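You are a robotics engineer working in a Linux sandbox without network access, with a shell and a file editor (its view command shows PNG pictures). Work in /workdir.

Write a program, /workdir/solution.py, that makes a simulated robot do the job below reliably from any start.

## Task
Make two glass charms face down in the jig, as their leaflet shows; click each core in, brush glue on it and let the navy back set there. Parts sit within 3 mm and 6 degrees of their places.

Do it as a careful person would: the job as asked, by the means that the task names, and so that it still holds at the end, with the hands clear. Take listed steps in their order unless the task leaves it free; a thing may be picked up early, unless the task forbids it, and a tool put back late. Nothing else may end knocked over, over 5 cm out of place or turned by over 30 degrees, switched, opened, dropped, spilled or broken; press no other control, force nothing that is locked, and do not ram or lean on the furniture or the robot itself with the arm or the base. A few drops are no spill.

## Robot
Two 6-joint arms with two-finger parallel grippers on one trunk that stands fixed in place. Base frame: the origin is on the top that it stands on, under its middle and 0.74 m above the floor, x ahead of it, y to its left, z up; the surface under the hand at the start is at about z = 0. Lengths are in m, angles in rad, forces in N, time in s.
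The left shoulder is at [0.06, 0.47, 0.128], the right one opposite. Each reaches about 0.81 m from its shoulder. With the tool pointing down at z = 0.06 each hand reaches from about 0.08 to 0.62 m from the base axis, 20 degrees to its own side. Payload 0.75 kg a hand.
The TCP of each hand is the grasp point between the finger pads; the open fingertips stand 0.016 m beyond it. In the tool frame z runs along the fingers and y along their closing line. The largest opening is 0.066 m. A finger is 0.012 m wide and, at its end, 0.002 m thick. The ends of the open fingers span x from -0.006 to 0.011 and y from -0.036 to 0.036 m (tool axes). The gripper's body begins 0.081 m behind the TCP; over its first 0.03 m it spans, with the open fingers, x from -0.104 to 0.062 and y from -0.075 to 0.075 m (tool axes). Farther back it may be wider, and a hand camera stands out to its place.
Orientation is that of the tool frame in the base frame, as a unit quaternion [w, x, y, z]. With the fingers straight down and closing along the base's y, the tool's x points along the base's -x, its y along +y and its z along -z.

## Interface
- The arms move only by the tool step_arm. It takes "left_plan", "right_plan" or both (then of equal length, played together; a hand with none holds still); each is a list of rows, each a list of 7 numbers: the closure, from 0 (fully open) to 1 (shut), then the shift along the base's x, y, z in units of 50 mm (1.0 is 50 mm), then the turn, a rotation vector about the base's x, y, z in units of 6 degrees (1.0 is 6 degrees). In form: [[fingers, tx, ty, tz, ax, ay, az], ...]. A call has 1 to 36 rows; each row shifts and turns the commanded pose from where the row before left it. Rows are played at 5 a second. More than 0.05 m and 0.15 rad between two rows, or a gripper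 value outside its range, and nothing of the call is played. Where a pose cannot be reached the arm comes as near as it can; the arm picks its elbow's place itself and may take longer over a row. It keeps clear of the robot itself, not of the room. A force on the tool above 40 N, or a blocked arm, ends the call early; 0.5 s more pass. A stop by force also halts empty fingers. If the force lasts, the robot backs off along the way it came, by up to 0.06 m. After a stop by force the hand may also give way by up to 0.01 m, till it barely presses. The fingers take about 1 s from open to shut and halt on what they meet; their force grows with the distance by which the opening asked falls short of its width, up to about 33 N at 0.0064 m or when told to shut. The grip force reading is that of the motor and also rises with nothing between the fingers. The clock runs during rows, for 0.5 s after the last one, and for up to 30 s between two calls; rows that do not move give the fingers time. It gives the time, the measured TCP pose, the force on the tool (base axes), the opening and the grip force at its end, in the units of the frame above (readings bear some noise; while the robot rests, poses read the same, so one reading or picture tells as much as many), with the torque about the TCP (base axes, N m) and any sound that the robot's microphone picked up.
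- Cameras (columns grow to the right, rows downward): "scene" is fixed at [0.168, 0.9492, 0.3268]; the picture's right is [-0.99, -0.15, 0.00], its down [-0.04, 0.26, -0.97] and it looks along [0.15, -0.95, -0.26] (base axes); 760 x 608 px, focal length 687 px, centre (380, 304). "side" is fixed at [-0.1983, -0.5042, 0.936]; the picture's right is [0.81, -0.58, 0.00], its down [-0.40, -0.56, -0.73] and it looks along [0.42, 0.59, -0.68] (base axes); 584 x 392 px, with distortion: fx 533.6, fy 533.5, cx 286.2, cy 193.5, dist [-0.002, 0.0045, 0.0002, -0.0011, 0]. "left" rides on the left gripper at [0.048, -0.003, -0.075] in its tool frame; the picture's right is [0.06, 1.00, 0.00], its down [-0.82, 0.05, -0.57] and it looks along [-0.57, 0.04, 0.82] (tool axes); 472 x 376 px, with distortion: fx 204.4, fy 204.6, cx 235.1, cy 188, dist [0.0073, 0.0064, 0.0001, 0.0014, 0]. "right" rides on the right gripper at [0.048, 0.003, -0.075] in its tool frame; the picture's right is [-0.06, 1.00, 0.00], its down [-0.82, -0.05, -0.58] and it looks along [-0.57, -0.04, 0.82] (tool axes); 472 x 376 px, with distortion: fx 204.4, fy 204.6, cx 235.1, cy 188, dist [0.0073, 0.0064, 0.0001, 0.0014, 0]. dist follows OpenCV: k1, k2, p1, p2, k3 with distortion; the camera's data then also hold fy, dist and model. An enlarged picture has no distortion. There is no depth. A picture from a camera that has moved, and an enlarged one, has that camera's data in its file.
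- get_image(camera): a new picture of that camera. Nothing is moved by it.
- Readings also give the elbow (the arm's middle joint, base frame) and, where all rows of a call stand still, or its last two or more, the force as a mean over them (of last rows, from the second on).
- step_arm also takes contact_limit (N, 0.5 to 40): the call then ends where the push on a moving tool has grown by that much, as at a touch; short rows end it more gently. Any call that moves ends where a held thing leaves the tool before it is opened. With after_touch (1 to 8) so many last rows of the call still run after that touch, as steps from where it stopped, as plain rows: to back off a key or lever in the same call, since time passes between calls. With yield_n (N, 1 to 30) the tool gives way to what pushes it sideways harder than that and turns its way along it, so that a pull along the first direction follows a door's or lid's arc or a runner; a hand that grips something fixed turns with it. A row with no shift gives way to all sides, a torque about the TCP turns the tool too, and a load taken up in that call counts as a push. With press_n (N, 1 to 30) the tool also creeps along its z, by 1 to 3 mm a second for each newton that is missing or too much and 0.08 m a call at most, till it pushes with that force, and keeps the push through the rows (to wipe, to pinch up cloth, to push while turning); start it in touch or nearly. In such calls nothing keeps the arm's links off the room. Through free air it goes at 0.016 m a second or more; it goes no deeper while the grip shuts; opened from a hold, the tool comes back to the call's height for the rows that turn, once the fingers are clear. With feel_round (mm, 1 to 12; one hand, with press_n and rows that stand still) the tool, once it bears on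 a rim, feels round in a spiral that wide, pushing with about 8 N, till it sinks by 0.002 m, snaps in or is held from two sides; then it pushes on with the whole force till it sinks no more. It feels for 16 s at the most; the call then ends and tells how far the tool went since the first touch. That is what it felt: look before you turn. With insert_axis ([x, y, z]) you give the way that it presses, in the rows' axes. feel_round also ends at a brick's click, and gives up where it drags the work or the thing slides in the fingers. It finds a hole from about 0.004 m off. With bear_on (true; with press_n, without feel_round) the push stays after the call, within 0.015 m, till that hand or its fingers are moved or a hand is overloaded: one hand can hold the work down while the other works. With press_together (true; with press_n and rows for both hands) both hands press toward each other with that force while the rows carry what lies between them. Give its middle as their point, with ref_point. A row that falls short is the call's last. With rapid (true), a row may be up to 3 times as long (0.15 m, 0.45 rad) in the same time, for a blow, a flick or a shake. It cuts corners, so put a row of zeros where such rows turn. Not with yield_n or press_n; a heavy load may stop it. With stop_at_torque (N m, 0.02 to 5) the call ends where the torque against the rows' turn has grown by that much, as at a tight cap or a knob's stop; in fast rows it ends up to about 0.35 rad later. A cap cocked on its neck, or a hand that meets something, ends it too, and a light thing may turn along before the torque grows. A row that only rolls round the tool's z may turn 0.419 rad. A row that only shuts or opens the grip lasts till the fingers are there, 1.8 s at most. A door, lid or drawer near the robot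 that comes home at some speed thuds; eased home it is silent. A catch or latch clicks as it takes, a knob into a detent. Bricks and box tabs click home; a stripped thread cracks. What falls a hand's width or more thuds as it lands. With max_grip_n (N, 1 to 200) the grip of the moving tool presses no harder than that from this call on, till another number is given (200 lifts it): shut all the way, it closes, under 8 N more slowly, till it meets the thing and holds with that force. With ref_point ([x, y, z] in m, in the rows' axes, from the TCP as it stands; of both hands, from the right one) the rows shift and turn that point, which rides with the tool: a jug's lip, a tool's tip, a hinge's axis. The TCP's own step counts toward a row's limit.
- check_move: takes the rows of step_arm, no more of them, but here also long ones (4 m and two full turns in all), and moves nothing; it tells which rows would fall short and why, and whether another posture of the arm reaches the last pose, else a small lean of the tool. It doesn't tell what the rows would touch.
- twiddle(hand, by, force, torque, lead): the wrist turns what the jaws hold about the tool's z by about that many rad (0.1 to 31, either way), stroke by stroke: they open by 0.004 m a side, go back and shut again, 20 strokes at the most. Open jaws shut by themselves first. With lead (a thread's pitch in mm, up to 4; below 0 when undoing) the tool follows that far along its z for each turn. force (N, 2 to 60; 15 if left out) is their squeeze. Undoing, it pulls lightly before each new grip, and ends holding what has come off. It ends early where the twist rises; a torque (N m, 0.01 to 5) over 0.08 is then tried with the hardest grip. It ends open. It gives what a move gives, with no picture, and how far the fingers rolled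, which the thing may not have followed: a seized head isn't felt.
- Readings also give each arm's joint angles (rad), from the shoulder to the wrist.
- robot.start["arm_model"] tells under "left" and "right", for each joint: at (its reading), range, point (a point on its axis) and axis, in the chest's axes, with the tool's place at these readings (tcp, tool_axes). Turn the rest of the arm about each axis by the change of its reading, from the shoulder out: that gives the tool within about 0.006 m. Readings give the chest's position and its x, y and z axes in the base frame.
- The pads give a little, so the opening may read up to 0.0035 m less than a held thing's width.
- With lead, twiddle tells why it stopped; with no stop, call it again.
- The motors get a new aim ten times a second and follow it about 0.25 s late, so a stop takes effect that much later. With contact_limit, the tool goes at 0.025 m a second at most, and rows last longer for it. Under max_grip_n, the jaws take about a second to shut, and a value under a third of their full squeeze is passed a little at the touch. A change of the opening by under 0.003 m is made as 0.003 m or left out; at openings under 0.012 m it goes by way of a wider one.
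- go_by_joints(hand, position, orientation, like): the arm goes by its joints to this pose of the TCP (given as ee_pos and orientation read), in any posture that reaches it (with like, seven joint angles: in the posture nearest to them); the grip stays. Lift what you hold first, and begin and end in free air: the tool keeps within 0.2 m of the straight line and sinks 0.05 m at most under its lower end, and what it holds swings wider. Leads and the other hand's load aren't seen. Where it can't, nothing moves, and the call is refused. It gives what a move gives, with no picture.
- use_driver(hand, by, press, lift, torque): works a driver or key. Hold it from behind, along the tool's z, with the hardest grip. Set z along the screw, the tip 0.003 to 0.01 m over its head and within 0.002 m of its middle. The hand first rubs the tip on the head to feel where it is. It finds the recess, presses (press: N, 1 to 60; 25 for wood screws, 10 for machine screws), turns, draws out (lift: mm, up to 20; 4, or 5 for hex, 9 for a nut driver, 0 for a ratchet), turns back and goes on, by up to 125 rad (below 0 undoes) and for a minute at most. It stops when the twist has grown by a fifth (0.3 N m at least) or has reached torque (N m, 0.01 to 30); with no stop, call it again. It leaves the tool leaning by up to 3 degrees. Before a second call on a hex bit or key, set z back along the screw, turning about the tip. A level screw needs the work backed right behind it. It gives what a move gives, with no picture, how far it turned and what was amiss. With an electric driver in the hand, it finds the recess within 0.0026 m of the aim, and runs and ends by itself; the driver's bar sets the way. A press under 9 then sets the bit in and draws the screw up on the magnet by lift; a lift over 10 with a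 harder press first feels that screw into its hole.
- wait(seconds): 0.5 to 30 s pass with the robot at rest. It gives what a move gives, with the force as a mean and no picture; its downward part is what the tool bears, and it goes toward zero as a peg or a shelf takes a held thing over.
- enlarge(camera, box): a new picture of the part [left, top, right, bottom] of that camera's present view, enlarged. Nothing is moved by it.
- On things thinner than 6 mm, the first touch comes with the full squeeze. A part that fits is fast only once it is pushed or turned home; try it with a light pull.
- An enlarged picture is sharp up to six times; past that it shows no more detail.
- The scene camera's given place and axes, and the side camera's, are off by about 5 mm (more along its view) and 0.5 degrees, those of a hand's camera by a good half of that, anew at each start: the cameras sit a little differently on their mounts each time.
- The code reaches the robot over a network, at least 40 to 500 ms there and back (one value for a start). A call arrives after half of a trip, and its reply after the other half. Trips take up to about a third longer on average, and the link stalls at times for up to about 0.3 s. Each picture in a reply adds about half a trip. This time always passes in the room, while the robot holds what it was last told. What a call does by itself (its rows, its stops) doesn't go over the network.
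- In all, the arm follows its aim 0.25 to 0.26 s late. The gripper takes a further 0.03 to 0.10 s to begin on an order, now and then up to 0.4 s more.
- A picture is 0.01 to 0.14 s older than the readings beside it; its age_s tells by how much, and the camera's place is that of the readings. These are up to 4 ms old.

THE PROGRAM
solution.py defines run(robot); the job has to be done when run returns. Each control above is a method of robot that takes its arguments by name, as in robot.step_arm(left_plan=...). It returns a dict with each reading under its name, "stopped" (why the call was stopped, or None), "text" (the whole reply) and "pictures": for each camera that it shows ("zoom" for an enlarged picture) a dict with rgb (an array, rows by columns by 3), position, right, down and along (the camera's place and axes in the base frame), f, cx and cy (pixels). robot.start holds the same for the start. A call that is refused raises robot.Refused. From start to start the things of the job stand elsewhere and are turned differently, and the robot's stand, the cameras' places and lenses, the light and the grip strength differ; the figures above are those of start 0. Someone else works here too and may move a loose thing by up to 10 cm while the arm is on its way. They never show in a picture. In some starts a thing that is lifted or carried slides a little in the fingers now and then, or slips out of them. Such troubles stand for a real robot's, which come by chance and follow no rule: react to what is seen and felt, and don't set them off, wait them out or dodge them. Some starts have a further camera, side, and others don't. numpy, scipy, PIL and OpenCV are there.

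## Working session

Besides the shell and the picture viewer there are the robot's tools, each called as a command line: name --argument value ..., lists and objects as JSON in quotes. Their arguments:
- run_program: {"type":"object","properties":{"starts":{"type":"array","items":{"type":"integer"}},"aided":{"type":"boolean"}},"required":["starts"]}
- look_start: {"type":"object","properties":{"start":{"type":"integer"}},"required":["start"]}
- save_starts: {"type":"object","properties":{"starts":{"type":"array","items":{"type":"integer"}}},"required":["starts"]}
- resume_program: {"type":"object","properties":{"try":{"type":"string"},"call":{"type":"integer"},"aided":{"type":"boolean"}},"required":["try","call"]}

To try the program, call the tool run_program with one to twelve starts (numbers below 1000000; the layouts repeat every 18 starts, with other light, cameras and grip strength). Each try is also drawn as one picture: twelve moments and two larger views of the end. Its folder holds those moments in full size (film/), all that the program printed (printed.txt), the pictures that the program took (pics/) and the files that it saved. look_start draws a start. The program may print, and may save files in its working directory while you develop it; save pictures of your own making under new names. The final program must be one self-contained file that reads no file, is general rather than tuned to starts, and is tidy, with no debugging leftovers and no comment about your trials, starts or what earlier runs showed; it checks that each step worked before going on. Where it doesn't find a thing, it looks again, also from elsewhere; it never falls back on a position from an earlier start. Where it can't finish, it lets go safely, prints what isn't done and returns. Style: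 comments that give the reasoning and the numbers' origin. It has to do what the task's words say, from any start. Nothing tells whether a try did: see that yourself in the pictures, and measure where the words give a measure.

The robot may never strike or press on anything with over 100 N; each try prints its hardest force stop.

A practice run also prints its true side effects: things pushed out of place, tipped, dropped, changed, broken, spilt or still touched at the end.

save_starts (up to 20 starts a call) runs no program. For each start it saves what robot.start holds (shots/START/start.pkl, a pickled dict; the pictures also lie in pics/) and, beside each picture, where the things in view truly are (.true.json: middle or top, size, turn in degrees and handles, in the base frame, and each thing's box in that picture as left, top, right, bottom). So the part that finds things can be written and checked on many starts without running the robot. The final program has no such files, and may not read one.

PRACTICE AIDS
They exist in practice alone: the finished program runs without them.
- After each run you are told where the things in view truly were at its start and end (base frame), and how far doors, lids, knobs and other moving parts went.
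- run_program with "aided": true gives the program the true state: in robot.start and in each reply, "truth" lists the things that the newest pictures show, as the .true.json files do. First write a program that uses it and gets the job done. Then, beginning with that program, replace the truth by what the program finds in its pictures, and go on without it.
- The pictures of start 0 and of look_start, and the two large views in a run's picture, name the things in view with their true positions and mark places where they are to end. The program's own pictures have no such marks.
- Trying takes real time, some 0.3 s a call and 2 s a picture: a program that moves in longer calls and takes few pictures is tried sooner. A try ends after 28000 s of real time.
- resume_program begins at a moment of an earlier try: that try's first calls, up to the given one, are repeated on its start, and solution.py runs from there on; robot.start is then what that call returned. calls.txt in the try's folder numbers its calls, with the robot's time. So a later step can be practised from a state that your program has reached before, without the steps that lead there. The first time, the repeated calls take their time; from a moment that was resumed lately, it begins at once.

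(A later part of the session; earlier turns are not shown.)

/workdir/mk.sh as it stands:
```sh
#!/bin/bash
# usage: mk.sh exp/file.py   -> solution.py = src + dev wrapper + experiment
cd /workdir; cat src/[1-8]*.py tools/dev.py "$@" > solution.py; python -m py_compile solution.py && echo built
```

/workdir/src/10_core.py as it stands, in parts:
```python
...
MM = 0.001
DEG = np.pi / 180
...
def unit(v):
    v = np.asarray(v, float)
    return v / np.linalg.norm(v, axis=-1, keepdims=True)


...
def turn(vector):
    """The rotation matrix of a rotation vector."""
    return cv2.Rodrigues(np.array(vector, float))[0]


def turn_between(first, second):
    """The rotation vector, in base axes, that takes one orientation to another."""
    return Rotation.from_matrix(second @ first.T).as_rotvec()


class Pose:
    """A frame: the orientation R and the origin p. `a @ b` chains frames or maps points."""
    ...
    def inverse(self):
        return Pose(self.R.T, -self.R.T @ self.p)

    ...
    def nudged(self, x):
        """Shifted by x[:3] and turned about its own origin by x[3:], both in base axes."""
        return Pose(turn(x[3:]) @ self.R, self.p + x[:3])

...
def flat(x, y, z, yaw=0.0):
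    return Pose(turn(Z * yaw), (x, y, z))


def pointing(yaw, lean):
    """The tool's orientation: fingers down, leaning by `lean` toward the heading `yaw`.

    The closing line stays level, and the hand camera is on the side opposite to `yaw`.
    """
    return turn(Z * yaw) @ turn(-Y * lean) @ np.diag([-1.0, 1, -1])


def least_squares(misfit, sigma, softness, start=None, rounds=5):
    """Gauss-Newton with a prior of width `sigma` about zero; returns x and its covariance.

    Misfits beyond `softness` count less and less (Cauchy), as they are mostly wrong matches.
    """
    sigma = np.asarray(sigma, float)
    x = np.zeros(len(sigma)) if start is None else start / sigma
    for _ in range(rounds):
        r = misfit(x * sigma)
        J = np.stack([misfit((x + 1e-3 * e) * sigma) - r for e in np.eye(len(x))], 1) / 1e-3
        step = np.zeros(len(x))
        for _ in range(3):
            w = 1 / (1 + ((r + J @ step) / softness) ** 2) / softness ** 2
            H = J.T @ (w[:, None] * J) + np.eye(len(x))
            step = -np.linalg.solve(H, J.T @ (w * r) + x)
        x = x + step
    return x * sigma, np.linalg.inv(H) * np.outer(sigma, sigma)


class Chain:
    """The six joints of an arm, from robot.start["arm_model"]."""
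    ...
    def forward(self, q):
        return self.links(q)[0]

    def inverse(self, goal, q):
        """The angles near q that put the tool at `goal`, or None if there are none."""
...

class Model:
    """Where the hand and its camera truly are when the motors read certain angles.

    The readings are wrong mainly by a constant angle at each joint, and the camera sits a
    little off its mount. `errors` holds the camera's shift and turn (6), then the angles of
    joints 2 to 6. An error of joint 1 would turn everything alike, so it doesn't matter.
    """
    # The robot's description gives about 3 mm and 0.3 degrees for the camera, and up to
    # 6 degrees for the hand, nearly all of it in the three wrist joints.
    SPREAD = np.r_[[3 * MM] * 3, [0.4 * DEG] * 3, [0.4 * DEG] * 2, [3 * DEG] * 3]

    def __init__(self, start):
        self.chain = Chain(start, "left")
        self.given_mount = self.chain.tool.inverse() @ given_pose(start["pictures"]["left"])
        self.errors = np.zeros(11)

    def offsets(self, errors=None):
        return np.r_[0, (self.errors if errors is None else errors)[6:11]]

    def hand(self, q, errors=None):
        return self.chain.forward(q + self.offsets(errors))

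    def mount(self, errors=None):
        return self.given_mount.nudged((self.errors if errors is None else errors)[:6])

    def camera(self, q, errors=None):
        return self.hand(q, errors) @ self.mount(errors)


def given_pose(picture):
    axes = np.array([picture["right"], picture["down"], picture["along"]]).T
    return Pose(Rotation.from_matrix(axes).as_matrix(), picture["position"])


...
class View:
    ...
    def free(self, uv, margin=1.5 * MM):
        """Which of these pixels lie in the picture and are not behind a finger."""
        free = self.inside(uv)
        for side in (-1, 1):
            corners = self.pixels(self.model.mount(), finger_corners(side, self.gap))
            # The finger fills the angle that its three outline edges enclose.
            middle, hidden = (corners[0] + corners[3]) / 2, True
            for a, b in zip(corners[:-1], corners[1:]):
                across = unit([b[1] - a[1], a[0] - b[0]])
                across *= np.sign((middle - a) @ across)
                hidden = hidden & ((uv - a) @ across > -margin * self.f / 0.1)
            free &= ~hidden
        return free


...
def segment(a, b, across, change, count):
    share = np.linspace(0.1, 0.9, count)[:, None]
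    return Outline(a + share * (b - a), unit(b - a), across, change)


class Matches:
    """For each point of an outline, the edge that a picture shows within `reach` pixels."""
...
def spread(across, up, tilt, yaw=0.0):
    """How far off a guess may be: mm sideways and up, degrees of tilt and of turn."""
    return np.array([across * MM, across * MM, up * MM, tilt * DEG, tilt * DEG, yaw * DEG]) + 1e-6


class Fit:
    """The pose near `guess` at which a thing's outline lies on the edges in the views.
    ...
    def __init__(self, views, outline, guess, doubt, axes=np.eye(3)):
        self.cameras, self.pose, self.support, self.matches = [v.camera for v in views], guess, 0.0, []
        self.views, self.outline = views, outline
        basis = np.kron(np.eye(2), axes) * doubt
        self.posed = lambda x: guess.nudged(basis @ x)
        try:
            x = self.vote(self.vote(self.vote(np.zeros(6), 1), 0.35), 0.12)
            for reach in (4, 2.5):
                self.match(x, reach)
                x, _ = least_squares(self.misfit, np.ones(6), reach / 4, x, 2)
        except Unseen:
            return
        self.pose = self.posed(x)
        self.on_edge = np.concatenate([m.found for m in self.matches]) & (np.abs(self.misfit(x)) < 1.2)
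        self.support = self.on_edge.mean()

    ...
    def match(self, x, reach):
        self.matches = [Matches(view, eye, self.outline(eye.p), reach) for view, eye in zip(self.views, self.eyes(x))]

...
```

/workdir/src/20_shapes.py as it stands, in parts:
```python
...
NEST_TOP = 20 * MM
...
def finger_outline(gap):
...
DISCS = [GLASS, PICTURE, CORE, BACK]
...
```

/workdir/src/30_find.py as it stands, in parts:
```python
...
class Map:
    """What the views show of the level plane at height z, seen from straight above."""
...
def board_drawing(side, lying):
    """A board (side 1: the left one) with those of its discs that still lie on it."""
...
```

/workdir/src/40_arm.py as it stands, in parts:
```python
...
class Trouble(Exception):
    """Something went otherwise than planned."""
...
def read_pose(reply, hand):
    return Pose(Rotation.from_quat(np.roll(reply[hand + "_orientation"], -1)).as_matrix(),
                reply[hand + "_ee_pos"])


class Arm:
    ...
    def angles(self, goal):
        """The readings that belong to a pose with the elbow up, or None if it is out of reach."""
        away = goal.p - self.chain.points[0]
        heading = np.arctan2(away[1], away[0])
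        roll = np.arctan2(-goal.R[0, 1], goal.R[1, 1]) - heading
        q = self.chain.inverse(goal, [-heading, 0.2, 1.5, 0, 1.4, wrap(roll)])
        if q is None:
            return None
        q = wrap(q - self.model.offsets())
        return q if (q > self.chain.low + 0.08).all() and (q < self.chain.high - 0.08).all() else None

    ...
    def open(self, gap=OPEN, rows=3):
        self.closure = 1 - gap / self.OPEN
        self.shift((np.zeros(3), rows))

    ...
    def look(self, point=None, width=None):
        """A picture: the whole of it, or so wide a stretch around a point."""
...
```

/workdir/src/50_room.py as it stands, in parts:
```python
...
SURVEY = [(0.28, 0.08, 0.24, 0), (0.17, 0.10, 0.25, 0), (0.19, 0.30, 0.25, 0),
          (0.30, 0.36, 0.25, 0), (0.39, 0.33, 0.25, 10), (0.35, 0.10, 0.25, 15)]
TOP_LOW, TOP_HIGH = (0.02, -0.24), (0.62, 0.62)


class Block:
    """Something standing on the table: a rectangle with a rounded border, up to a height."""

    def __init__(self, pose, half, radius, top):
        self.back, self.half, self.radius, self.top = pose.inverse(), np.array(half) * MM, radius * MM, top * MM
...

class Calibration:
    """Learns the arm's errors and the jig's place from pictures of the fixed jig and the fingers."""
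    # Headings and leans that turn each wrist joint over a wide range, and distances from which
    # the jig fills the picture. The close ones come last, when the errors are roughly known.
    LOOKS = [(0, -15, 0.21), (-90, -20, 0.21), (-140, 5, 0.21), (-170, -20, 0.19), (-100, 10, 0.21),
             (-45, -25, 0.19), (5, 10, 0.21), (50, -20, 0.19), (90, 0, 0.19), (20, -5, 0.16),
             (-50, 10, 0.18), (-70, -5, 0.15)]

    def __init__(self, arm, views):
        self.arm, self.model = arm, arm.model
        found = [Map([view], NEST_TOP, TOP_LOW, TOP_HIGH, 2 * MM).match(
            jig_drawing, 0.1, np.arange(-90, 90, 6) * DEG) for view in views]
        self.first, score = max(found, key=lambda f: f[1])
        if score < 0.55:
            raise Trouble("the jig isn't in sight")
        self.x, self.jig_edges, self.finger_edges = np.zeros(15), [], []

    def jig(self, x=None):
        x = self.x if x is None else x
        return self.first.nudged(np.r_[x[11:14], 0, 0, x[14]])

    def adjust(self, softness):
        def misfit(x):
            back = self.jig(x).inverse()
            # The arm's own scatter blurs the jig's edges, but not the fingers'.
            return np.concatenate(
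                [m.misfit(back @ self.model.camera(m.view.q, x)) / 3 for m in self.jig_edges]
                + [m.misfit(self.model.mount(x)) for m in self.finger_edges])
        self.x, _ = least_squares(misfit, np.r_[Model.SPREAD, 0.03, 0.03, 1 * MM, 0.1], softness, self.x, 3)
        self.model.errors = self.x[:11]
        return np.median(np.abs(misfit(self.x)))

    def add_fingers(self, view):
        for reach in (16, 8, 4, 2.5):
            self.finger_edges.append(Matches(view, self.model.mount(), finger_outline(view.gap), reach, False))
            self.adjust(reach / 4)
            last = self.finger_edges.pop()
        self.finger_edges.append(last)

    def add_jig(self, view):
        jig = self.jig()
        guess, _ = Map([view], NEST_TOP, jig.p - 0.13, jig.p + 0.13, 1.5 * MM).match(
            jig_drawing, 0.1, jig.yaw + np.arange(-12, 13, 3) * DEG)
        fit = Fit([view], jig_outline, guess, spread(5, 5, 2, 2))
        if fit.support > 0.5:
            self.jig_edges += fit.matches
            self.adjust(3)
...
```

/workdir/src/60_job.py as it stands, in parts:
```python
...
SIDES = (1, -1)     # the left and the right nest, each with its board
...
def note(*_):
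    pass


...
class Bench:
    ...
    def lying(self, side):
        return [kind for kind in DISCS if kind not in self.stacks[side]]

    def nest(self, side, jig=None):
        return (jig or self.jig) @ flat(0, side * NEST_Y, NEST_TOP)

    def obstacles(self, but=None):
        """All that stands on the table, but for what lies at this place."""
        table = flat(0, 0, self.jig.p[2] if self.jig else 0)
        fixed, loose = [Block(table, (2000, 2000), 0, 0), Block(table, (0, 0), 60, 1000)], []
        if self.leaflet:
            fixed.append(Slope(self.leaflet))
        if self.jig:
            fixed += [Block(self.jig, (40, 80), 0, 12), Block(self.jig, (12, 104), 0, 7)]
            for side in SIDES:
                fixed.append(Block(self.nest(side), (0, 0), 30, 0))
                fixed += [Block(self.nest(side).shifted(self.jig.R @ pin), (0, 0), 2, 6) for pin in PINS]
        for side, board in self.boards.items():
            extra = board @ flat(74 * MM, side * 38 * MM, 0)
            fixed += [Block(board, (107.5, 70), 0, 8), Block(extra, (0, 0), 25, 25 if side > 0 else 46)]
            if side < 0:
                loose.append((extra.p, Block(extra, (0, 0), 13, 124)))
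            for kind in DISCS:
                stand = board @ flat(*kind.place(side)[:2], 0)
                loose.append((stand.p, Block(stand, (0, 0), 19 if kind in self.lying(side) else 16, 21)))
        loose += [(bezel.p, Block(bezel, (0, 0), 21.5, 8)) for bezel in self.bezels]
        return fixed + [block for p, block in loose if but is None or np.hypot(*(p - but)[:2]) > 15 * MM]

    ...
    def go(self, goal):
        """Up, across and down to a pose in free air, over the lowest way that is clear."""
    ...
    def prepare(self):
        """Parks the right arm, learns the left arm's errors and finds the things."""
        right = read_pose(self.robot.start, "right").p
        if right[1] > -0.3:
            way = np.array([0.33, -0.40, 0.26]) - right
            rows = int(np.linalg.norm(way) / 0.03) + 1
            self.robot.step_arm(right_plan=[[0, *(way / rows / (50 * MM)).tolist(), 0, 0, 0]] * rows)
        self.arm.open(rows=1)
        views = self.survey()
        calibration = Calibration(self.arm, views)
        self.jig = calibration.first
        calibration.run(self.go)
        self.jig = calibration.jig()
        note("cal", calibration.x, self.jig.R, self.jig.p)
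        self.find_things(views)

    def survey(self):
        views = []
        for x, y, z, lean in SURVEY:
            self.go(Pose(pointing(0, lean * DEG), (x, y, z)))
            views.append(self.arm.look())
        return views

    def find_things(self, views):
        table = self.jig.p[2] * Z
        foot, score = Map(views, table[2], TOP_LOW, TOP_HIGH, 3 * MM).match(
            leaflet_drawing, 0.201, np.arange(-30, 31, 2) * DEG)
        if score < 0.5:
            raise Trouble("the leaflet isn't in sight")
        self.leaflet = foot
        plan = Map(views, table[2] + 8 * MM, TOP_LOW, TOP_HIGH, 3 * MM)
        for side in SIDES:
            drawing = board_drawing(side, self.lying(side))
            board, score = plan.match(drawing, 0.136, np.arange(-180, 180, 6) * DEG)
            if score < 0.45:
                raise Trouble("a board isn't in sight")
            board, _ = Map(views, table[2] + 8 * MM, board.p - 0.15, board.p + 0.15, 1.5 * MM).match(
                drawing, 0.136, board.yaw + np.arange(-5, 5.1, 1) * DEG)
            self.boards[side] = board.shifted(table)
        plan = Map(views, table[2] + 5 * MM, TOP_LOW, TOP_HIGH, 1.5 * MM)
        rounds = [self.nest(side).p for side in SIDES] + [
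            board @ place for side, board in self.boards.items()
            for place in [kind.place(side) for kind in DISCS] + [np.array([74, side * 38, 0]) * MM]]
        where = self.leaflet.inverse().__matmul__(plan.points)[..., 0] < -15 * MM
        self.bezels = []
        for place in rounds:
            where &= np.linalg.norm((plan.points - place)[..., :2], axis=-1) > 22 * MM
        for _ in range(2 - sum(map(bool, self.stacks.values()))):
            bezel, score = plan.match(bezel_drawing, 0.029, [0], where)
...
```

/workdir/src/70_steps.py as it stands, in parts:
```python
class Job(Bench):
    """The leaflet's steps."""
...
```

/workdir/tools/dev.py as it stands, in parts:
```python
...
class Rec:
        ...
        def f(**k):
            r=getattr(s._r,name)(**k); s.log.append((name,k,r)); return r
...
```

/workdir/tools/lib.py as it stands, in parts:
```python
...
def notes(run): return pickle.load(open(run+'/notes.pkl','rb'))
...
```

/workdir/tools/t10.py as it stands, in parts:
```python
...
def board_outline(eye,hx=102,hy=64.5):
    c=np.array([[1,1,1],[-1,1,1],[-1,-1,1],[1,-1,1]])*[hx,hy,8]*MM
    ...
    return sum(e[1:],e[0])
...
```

```bash
cd /workdir && python - <<'E'
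s=open('src/10_core.py').read()
i=s.index("class Model:"); j=s.index("def given_pose")
s=s[:i]+'''class Model:
    """Where the hand and its camera truly are when the motors read certain angles.

    The readings are wrong by a constant angle at each joint, the arm's foot isn't quite level
    and the camera sits a little off its mount. `errors` holds the camera's shift and turn (6),
    the angles of joints 2 to 6 and the foot's tilt (2). An error of joint 1 would turn
    everything alike, so it doesn't matter.
    """
    # The robot's description gives about 3 mm and 0.3 degrees for the camera, and up to
    # 6 degrees for the hand; most of that arises in the three light wrist joints.
    SPREAD = np.r_[[3 * MM] * 3, [0.4 * DEG] * 3, [0.4 * DEG] * 2, [3 * DEG] * 3, [0.5 * DEG] * 2]

    def __init__(self, start):
        self.chain = Chain(start, "left")
        self.given_mount = self.chain.tool.inverse() @ given_pose(start["pictures"]["left"])
        self.set(np.zeros(len(self.SPREAD)))

    def set(self, errors):
        pivot, tilt = self.chain.points[0], turn([*errors[11:13], 0])
        self.mount = self.given_mount.nudged(errors[:6])
        self.offsets = np.r_[0, errors[6:11]]
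        self.foot = Pose(tilt, pivot - tilt @ pivot)

    def hand(self, q):
        return self.foot @ self.chain.forward(q + self.offsets)

    def camera(self, q):
        return self.hand(q) @ self.mount


'''+s[j:]
s=s.replace("self.model.mount()","self.model.mount")
open('src/10_core.py','w').write(s)
s=open('src/40_arm.py').read()
s=s.replace("q = self.chain.inverse(goal, [-heading","q = self.chain.inverse(self.model.foot.inverse() @ goal, [-heading").replace("self.model.offsets()","self.model.offsets")
open('src/40_arm.py','w').write(s)
s=open('src/20_shapes.py').read()
s=s.replace('''BLUER = ''','''def board_outline(eye):
    """Where a board's green mat meets its wooden border."""
    corners = np.array([[1, 1, 1], [-1, 1, 1], [-1, -1, 1], [1, -1, 1]]) * [103, 65.3, 8] * MM
    edges = [segment(a, b, np.cross(unit(b - a), Z), [1, 0.6, 0.3], 20)
             for a, b in zip(corners, np.roll(corners, -1, 0))]
    return sum(edges[1:], edges[0])


BLUER = ''')
open('src/20_shapes.py','w').write(s)
s=open('src/50_room.py').read()
i=s.index("class Calibration:")
s=s[:i]+'''class Calibration:
    """Learns the arm's errors, and where the jig and the boards lie, from their edges in pictures."""

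    def __init__(self, model):
        self.model, self.x = model, np.zeros(len(Model.SPREAD))
        self.first, self.edges, self.fingers = [], [], []

    def add_thing(self, guess):
        self.first.append(guess)
        self.x = np.r_[self.x, 0, 0, 0]
        return len(self.first) - 1

    def pose(self, thing, x=None):
        along, across, yaw = (self.x if x is None else x)[len(Model.SPREAD):].reshape(-1, 3)[thing]
        return self.first[thing].nudged(np.array([along, across, 0, 0, 0, yaw]))

    def misfit(self, x):
        self.model.set(x)
        # The arm's own scatter blurs the things' edges, but not the fingers'.
        return np.concatenate([m.misfit(self.pose(thing, x).inverse() @ m.view.camera) / 3
                               for thing, m in self.edges] + [m.misfit(self.model.mount) for m in self.fingers])

    def adjust(self, softness, rounds=3):
        """Fits all edges so far; returns their median misfit."""
        sigma = np.r_[Model.SPREAD, [0.03, 0.03, 0.1] * len(self.first)]
        self.x = least_squares(self.misfit, sigma, softness, self.x, rounds)
        return np.median(np.abs(self.misfit(self.x)))

    def add_view(self, thing, view, outline, guess, doubt):
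        fit = Fit([view], outline, guess, doubt)
        if fit.support > 0.6:
            self.edges.append((thing, fit.matches[0]))
        return fit.support > 0.6

    def add_fingers(self, view):
        for reach in (16, 8, 4, 2.5):
            self.fingers = [Matches(view, self.model.mount, finger_outline(view.gap), reach, masked=False)]
            self.adjust(reach / 4, 2)
'''
s=s.replace('''TOP_LOW, TOP_HIGH = (0.02, -0.24), (0.62, 0.62)
''','''TOP_LOW, TOP_HIGH = (0.02, -0.24), (0.62, 0.62)
# Looks at the jig: headings and leans that turn each wrist joint over a wide range, and distances
# from which it fills the picture. The close ones come last, when the errors are roughly known.
JIG_LOOKS = [(0, -15, 0.21), (-90, -20, 0.21), (-140, 5, 0.21), (-170, -20, 0.19), (-100, 10, 0.21),
             (-45, -25, 0.19), (5, 10, 0.21), (50, -20, 0.19), (90, 0, 0.19), (20, -5, 0.16),
             (-50, 10, 0.18), (-70, -5, 0.15)]
''')
open('src/50_room.py','w').write(s)
s=open('src/10_core.py').read()
s=s.replace("return x * sigma, np.linalg.inv(H) * np.outer(sigma, sigma)","return x * sigma").replace("; returns x and its covariance.",".").replace("x, _ = least_squares","x = least_squares")
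open('src/10_core.py','w').write(s)
s=open('src/60_job.py').read()
s=s.replace("table = flat(0, 0, self.jig.p[2] if self.jig else 0)\n        fixed, loose = [Block(table, (2000, 2000), 0, 0), Block(table, (0, 0), 60, 1000)], []","fixed, loose = [Block(Pose(), (2000, 2000), 0, 0), Block(Pose(), (0, 0), 60, 1000)], []")
i=s.index("        views = self.survey()\n        calibration")
s=s[:i]+'''        views = self.survey()
        calibration = Calibration(self.arm.model)
        self.learn_at_jig(calibration, views)
        # The boards lie far apart, so they show how the arm's foot is tilted.
        self.find_boards(views)
        things = {side: calibration.add_thing(board) for side, board in self.boards.items()}
        for view in views:
            for thing, outline in [(0, jig_outline)] + [(thing, board_outline) for thing in things.values()]:
                if np.linalg.norm(view.camera.p - calibration.pose(thing).p) < 0.45:
                    calibration.add_view(thing, view, outline, calibration.pose(thing), spread(2, 2, 0.7, 1))
        calibration.adjust(2, 2)
        # Edges are found to a few tenths of a pixel; a larger misfit means a wrong model.
        if calibration.adjust(0.3) > 0.3:
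            raise Trouble("the pictures of the jig and the boards don't agree")
        self.jig = calibration.pose(0)
        self.boards = {side: calibration.pose(thing) for side, thing in things.items()}
        note("cal", calibration.x, self.jig.R, self.jig.p)
        self.find_leaflet(views)
        self.find_bezels(views)

    def survey(self):
        views = []
        for x, y, z, lean in SURVEY:
            self.go(Pose(pointing(0, lean * DEG), (x, y, z)))
            views.append(self.arm.look())
        return views

    def learn_at_jig(self, calibration, views):
        arm = self.arm
        found = [Map([view], NEST_TOP, TOP_LOW, TOP_HIGH, 4 * MM).match(
            jig_drawing, 0.1, np.arange(-90, 90, 6) * DEG) for view in views]
        self.jig, score = max(found, key=lambda f: f[1])
        if score < 0.55:
            raise Trouble("the jig isn't in sight")
        calibration.add_thing(self.jig)
        for yaw, lean, distance in JIG_LOOKS:
            middle = self.jig @ (NEST_TOP * Z)
            camera = pointing(self.jig.yaw + yaw * DEG, lean * DEG) @ arm.model.mount.R
            goal = Pose(camera, middle - distance * camera[:, 2]) @ arm.model.mount.inverse()
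            if arm.angles(goal) is None:
                continue
            self.go(goal)
            view = arm.look(middle, 0.2)
            guess, _ = Map([view], NEST_TOP, middle - 0.13, middle + 0.13, 1.5 * MM).match(
                jig_drawing, 0.1, self.jig.yaw + np.arange(-12, 13, 3) * DEG)
            if calibration.add_view(0, view, jig_outline, guess, spread(5, 5, 2, 2)):
                calibration.adjust(3, 2)
                self.jig = calibration.pose(0)
        if len(calibration.edges) < len(JIG_LOOKS) / 2:
            raise Trouble("the jig isn't seen well enough")
        calibration.add_fingers(arm.look(arm.hand @ (5 * MM * Z), 0.075))

    def find_boards(self, views):
        plan = Map(views, 8 * MM, TOP_LOW, TOP_HIGH, 3 * MM)
        for side in SIDES:
            drawing = board_drawing(side, self.lying(side))
            board, score = plan.match(drawing, 0.136, np.arange(-180, 180, 6) * DEG)
            if score < 0.45:
                raise Trouble("a board isn't in sight")
            nearest = sorted(views, key=lambda view: np.linalg.norm(view.camera.p - board.p))[:3]
            self.boards[side] = Fit(nearest, board_outline, board, spread(3, 0, 0, 2.5)).pose

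    def find_leaflet(self, views):
        self.leaflet, score = Map(views, 0, TOP_LOW, TOP_HIGH, 3 * MM).match(
            leaflet_drawing, 0.201, np.arange(-30, 31, 2) * DEG)
        if score < 0.5:
            raise Trouble("the leaflet isn't in sight")

    def find_bezels(self, views):
        plan = Map(views, 5 * MM, TOP_LOW, TOP_HIGH, 1.5 * MM)
        rounds = [self.nest(side).p for side in SIDES] + [
            board @ place for side, board in self.boards.items()
            for place in [kind.place(side) for kind in DISCS] + [np.array([74, side * 38, 0]) * MM]]
        where = (self.leaflet.inverse() @ plan.points)[..., 0] < -15 * MM
        self.bezels = []
        for place in rounds:
            where &= np.linalg.norm((plan.points - place)[..., :2], axis=-1) > 22 * MM
        for _ in range(2 - sum(map(bool, self.stacks.values()))):
            bezel, score = plan.match(bezel_drawing, 0.029, [0], where)
            where &= np.linalg.norm(plan.points - bezel.p, axis=-1) > 30 * MM
            print('bezel', bezel.p * 1e3, score)
            self.bezels.append(bezel)
'''
open('src/60_job.py','w').write(s)
E
cat > exp/p3.py <<'E'
def experiment(robot):
    J=Job(robot); arm=J.arm; J.go(Pose(pointing(-.2,0),(.28,.42,.15))); start=read_pose(arm.reply,'left'); shown=0
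    for lean in(0,-10,-20,10):
      for yaw in(0,30,60,90,180):
        out=[]
        for r in(.13,.14,.15,.16,.17,.18,.2,.22):
            h=-.2; g=Pose(pointing(h-yaw*DEG,lean*DEG),(.06+r*np.cos(h),.47+r*np.sin(h),.03))
            rows=[[0,0,0,0,*(turn_between(start.R,g.R)/(6*DEG)).tolist()],[0,*((g.p-start.p)*[1,1,0]/.05).tolist(),0,0,0],[0,0,0,(g.p-start.p)[2]/.05,0,0,0]]
            t=robot.check_move(left_plan=rows)
            if shown<2 and r in(.13,.22): print({k:v for k,v in t.items() if k!='pictures'}); shown+=1
            out.append(t['text'])
        robot.notes.append((lean,yaw,out))
E
./mk.sh exp/p3.py
```

```text
built
```

run_program --starts '[16]' --aided true

```text
start 16: the program ran to its end; ended at 57 s after 161 calls; force stops 0; side effects: none; picture: runs/019_start16/film.png
truly, at the start (base frame, m): brass bezel middle [0.233, 0.377, 0.012], turned 33.0 degrees; glass cabochon middle [0.208, 0.458, 0.018], turned -102.0 degrees; picture disc middle [0.272, 0.373, 0.019], turned -102.0 degrees; navy card back middle [0.343, 0.359, 0.019], turned -102.0 degrees; brass bezel middle [0.392, 0.03, 0.009], turned -95.0 degrees; glass cabochon middle [0.25, -0.094, 0.018], turned -87.0 degrees; picture disc middle [0.327, -0.021, 0.019], turned -87.0 degrees; navy card back middle [0.399, -0.017, 0.019], turned -87.0 degrees; inked core middle [0.287, 0.442, 0.02], turned -102.0 degrees; inked core middle [0.33, -0.091, 0.02], turned -87.0 degrees; album page middle [0.375, -0.463, 0.017], turned -90.0 degrees; album page middle [0.375, -0.551, 0.017], turned -90.0 degrees; album front cover middle [0.375, -0.375, 0.018], turned -90.0 degrees; album leaflet middle [0.559, -0.375, 0.133], turned -90.0 degrees; page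 board middle [0.375, -0.375, 0.008], turned -90.0 degrees; nut board middle [0.245, -0.525, 0.004], turned -90.0 degrees
truly, at the end (base frame, m): brass bezel middle [0.233, 0.377, 0.012], turned 33.0 degrees; glass cabochon middle [0.208, 0.458, 0.018], turned -102.0 degrees; picture disc middle [0.272, 0.373, 0.019], turned -102.0 degrees; navy card back middle [0.343, 0.359, 0.019], turned -102.0 degrees; brass bezel middle [0.392, 0.03, 0.009], turned -95.0 degrees; glass cabochon middle [0.25, -0.094, 0.018], turned -87.0 degrees; picture disc middle [0.327, -0.021, 0.019], turned -87.0 degrees; navy card back middle [0.399, -0.017, 0.019], turned -87.0 degrees; inked core middle [0.287, 0.442, 0.02], turned -102.0 degrees; inked core middle [0.33, -0.091, 0.02], turned -87.0 degrees; left layer board middle [0.275, 0.409, 0.009], turned -102.0 degrees; sample charm middle [0.359, 0.427, 0.014], turned -102.0 degrees; album page middle [0.375, -0.463, 0.017], turned -90.0 degrees; album page middle [0.375, -0.551, 0.017], turned -90.0 degrees; album front cover middle [0.375, -0.375, 0.018], turned -90.0 degrees; album leaflet middle [0.559, -0.375, 0.133], turned -90.0 degrees
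ize': [0.42, 0.193, 0.265], 'yaw': -90.0, 'tilt': 0, 'foot_top_z': [0.0, 0.265]}]}
{'stopped': None, 'text': 'every row is in reach', 'every row is in reach': '', 'truth': [{'name': 'brass bezel', 'centre': [0.233, 0.377, 0.012], 'size': [0.043, 0.062, 0.008], 'yaw': 33.0, 'tilt': 0, 'foot_top_z': [0.008, 0.016]}, {'name': 'glass cabochon', 'centre': [0.208, 0.458, 0.018], 'size': [0.038, 0.038, 0.007], 'yaw': -102.0, 'tilt': 0, 'foot_top_z': [0.014, 0.021]}, {'name': 'picture disc', 'centre': [0.272, 0.373, 0.019], 'size': [0.038, 0.038, 0.001], 'yaw': -102.0, 'tilt': 0, 'foot_top_z': [0.018, 0.019]}, {'name': 'navy card back', 'centre': [0.343, 0.359, 0.019], 'size': [0.038, 0.038, 0.001], 'yaw': -102.0, 'tilt': 0, 'foot_top_z': [0.018, 0.019]}, {'name': 'brass bezel', 'centre': [0.392, 0.03, 0.009], 'size': [0.043, 0.062, 0.008], 'yaw': -95.0, 'tilt': 13, 'foot_top_z': [-0.001, 0.018]}, {'name': 'glass cabochon', 'centre': [0.25, -0.094, 0.018], 'size': [0.038, 0.038, 0.007], 'yaw': -87.0, 'tilt': 0, 'foot_top_z': [0.014, 0.021]}, {'name': 'picture disc', 'centre': [0.327, -0.021, 0.019], 'size': [0.038, 0.038, 0.001], 'yaw': -87.0, 'tilt': 0, 'foot_top_z': [0.018, 0.019]}, {'name': 'navy card back', 'centre': [0.399, -0.017, 0.019], 'size': [0.038, 0.038, 0.001], 'yaw': -87.0, 'tilt': 0, 'foot_top_z': [0.018, 0.019]}, {'name': 'inked core', 'centre': [0.287, 0.442, 0.02], 'size': [0.038, 0.038, 0.003], 'yaw': -102.0, 'tilt': 0, 'foot_top_z': [0.018, 0.021]}, {'name': 'inked core', 'centre': [0.33, -0.091, 0.02], 'size': [0.038, 0.038, 0.003], 'yaw': -87.0, 'tilt': 0, 'foot_top_z': [0.018, 0.021]}, {'name': 'left layer board', 'centre': [0.275, 0.409, 0.009], 'size': [0.14, 0.215, 0.018], 'yaw': -102.0, 'tilt': 0, 'foot_top_z': [0.0, 0.018]}, {'name': 'sample charm',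 'centre': [0.359, 0.427, 0.014], 'size': [0.043, 0.061, 0.013], 'yaw': -102.0, 'tilt': 0, 'foot_top_z': [0.008, 0.021]}, {'name': 'album page', 'centre': [0.375, -0.463, 0.017], 'size': [0.058, 0.1, 0.002], 'yaw': -90.0, 'tilt': 0, 'foot_top_z': [0.016, 0.019]}, {'name': 'album page', 'centre': [0.375, -0.551, 0.017], 'size': [0.058, 0.1, 0.002], 'yaw': -90.0, 'tilt': 0, 'foot_top_z': [0.016, 0.019]}, {'name': 'album front cover', 'centre': [0.375, -0.375, 0.018], 'size': [0.058, 0.1, 0.003], 'yaw': -90.0, 'tilt': 0, 'foot_top_z': [0.016, 0.019]}, {'name': 'album leaflet', 'centre': [0.559, -0.375, 0.133], 'size': [0.42, 0.193, 0.265], 'yaw': -90.0, 'tilt': 0, 'foot_top_z': [0.0, 0.265]}]}
```

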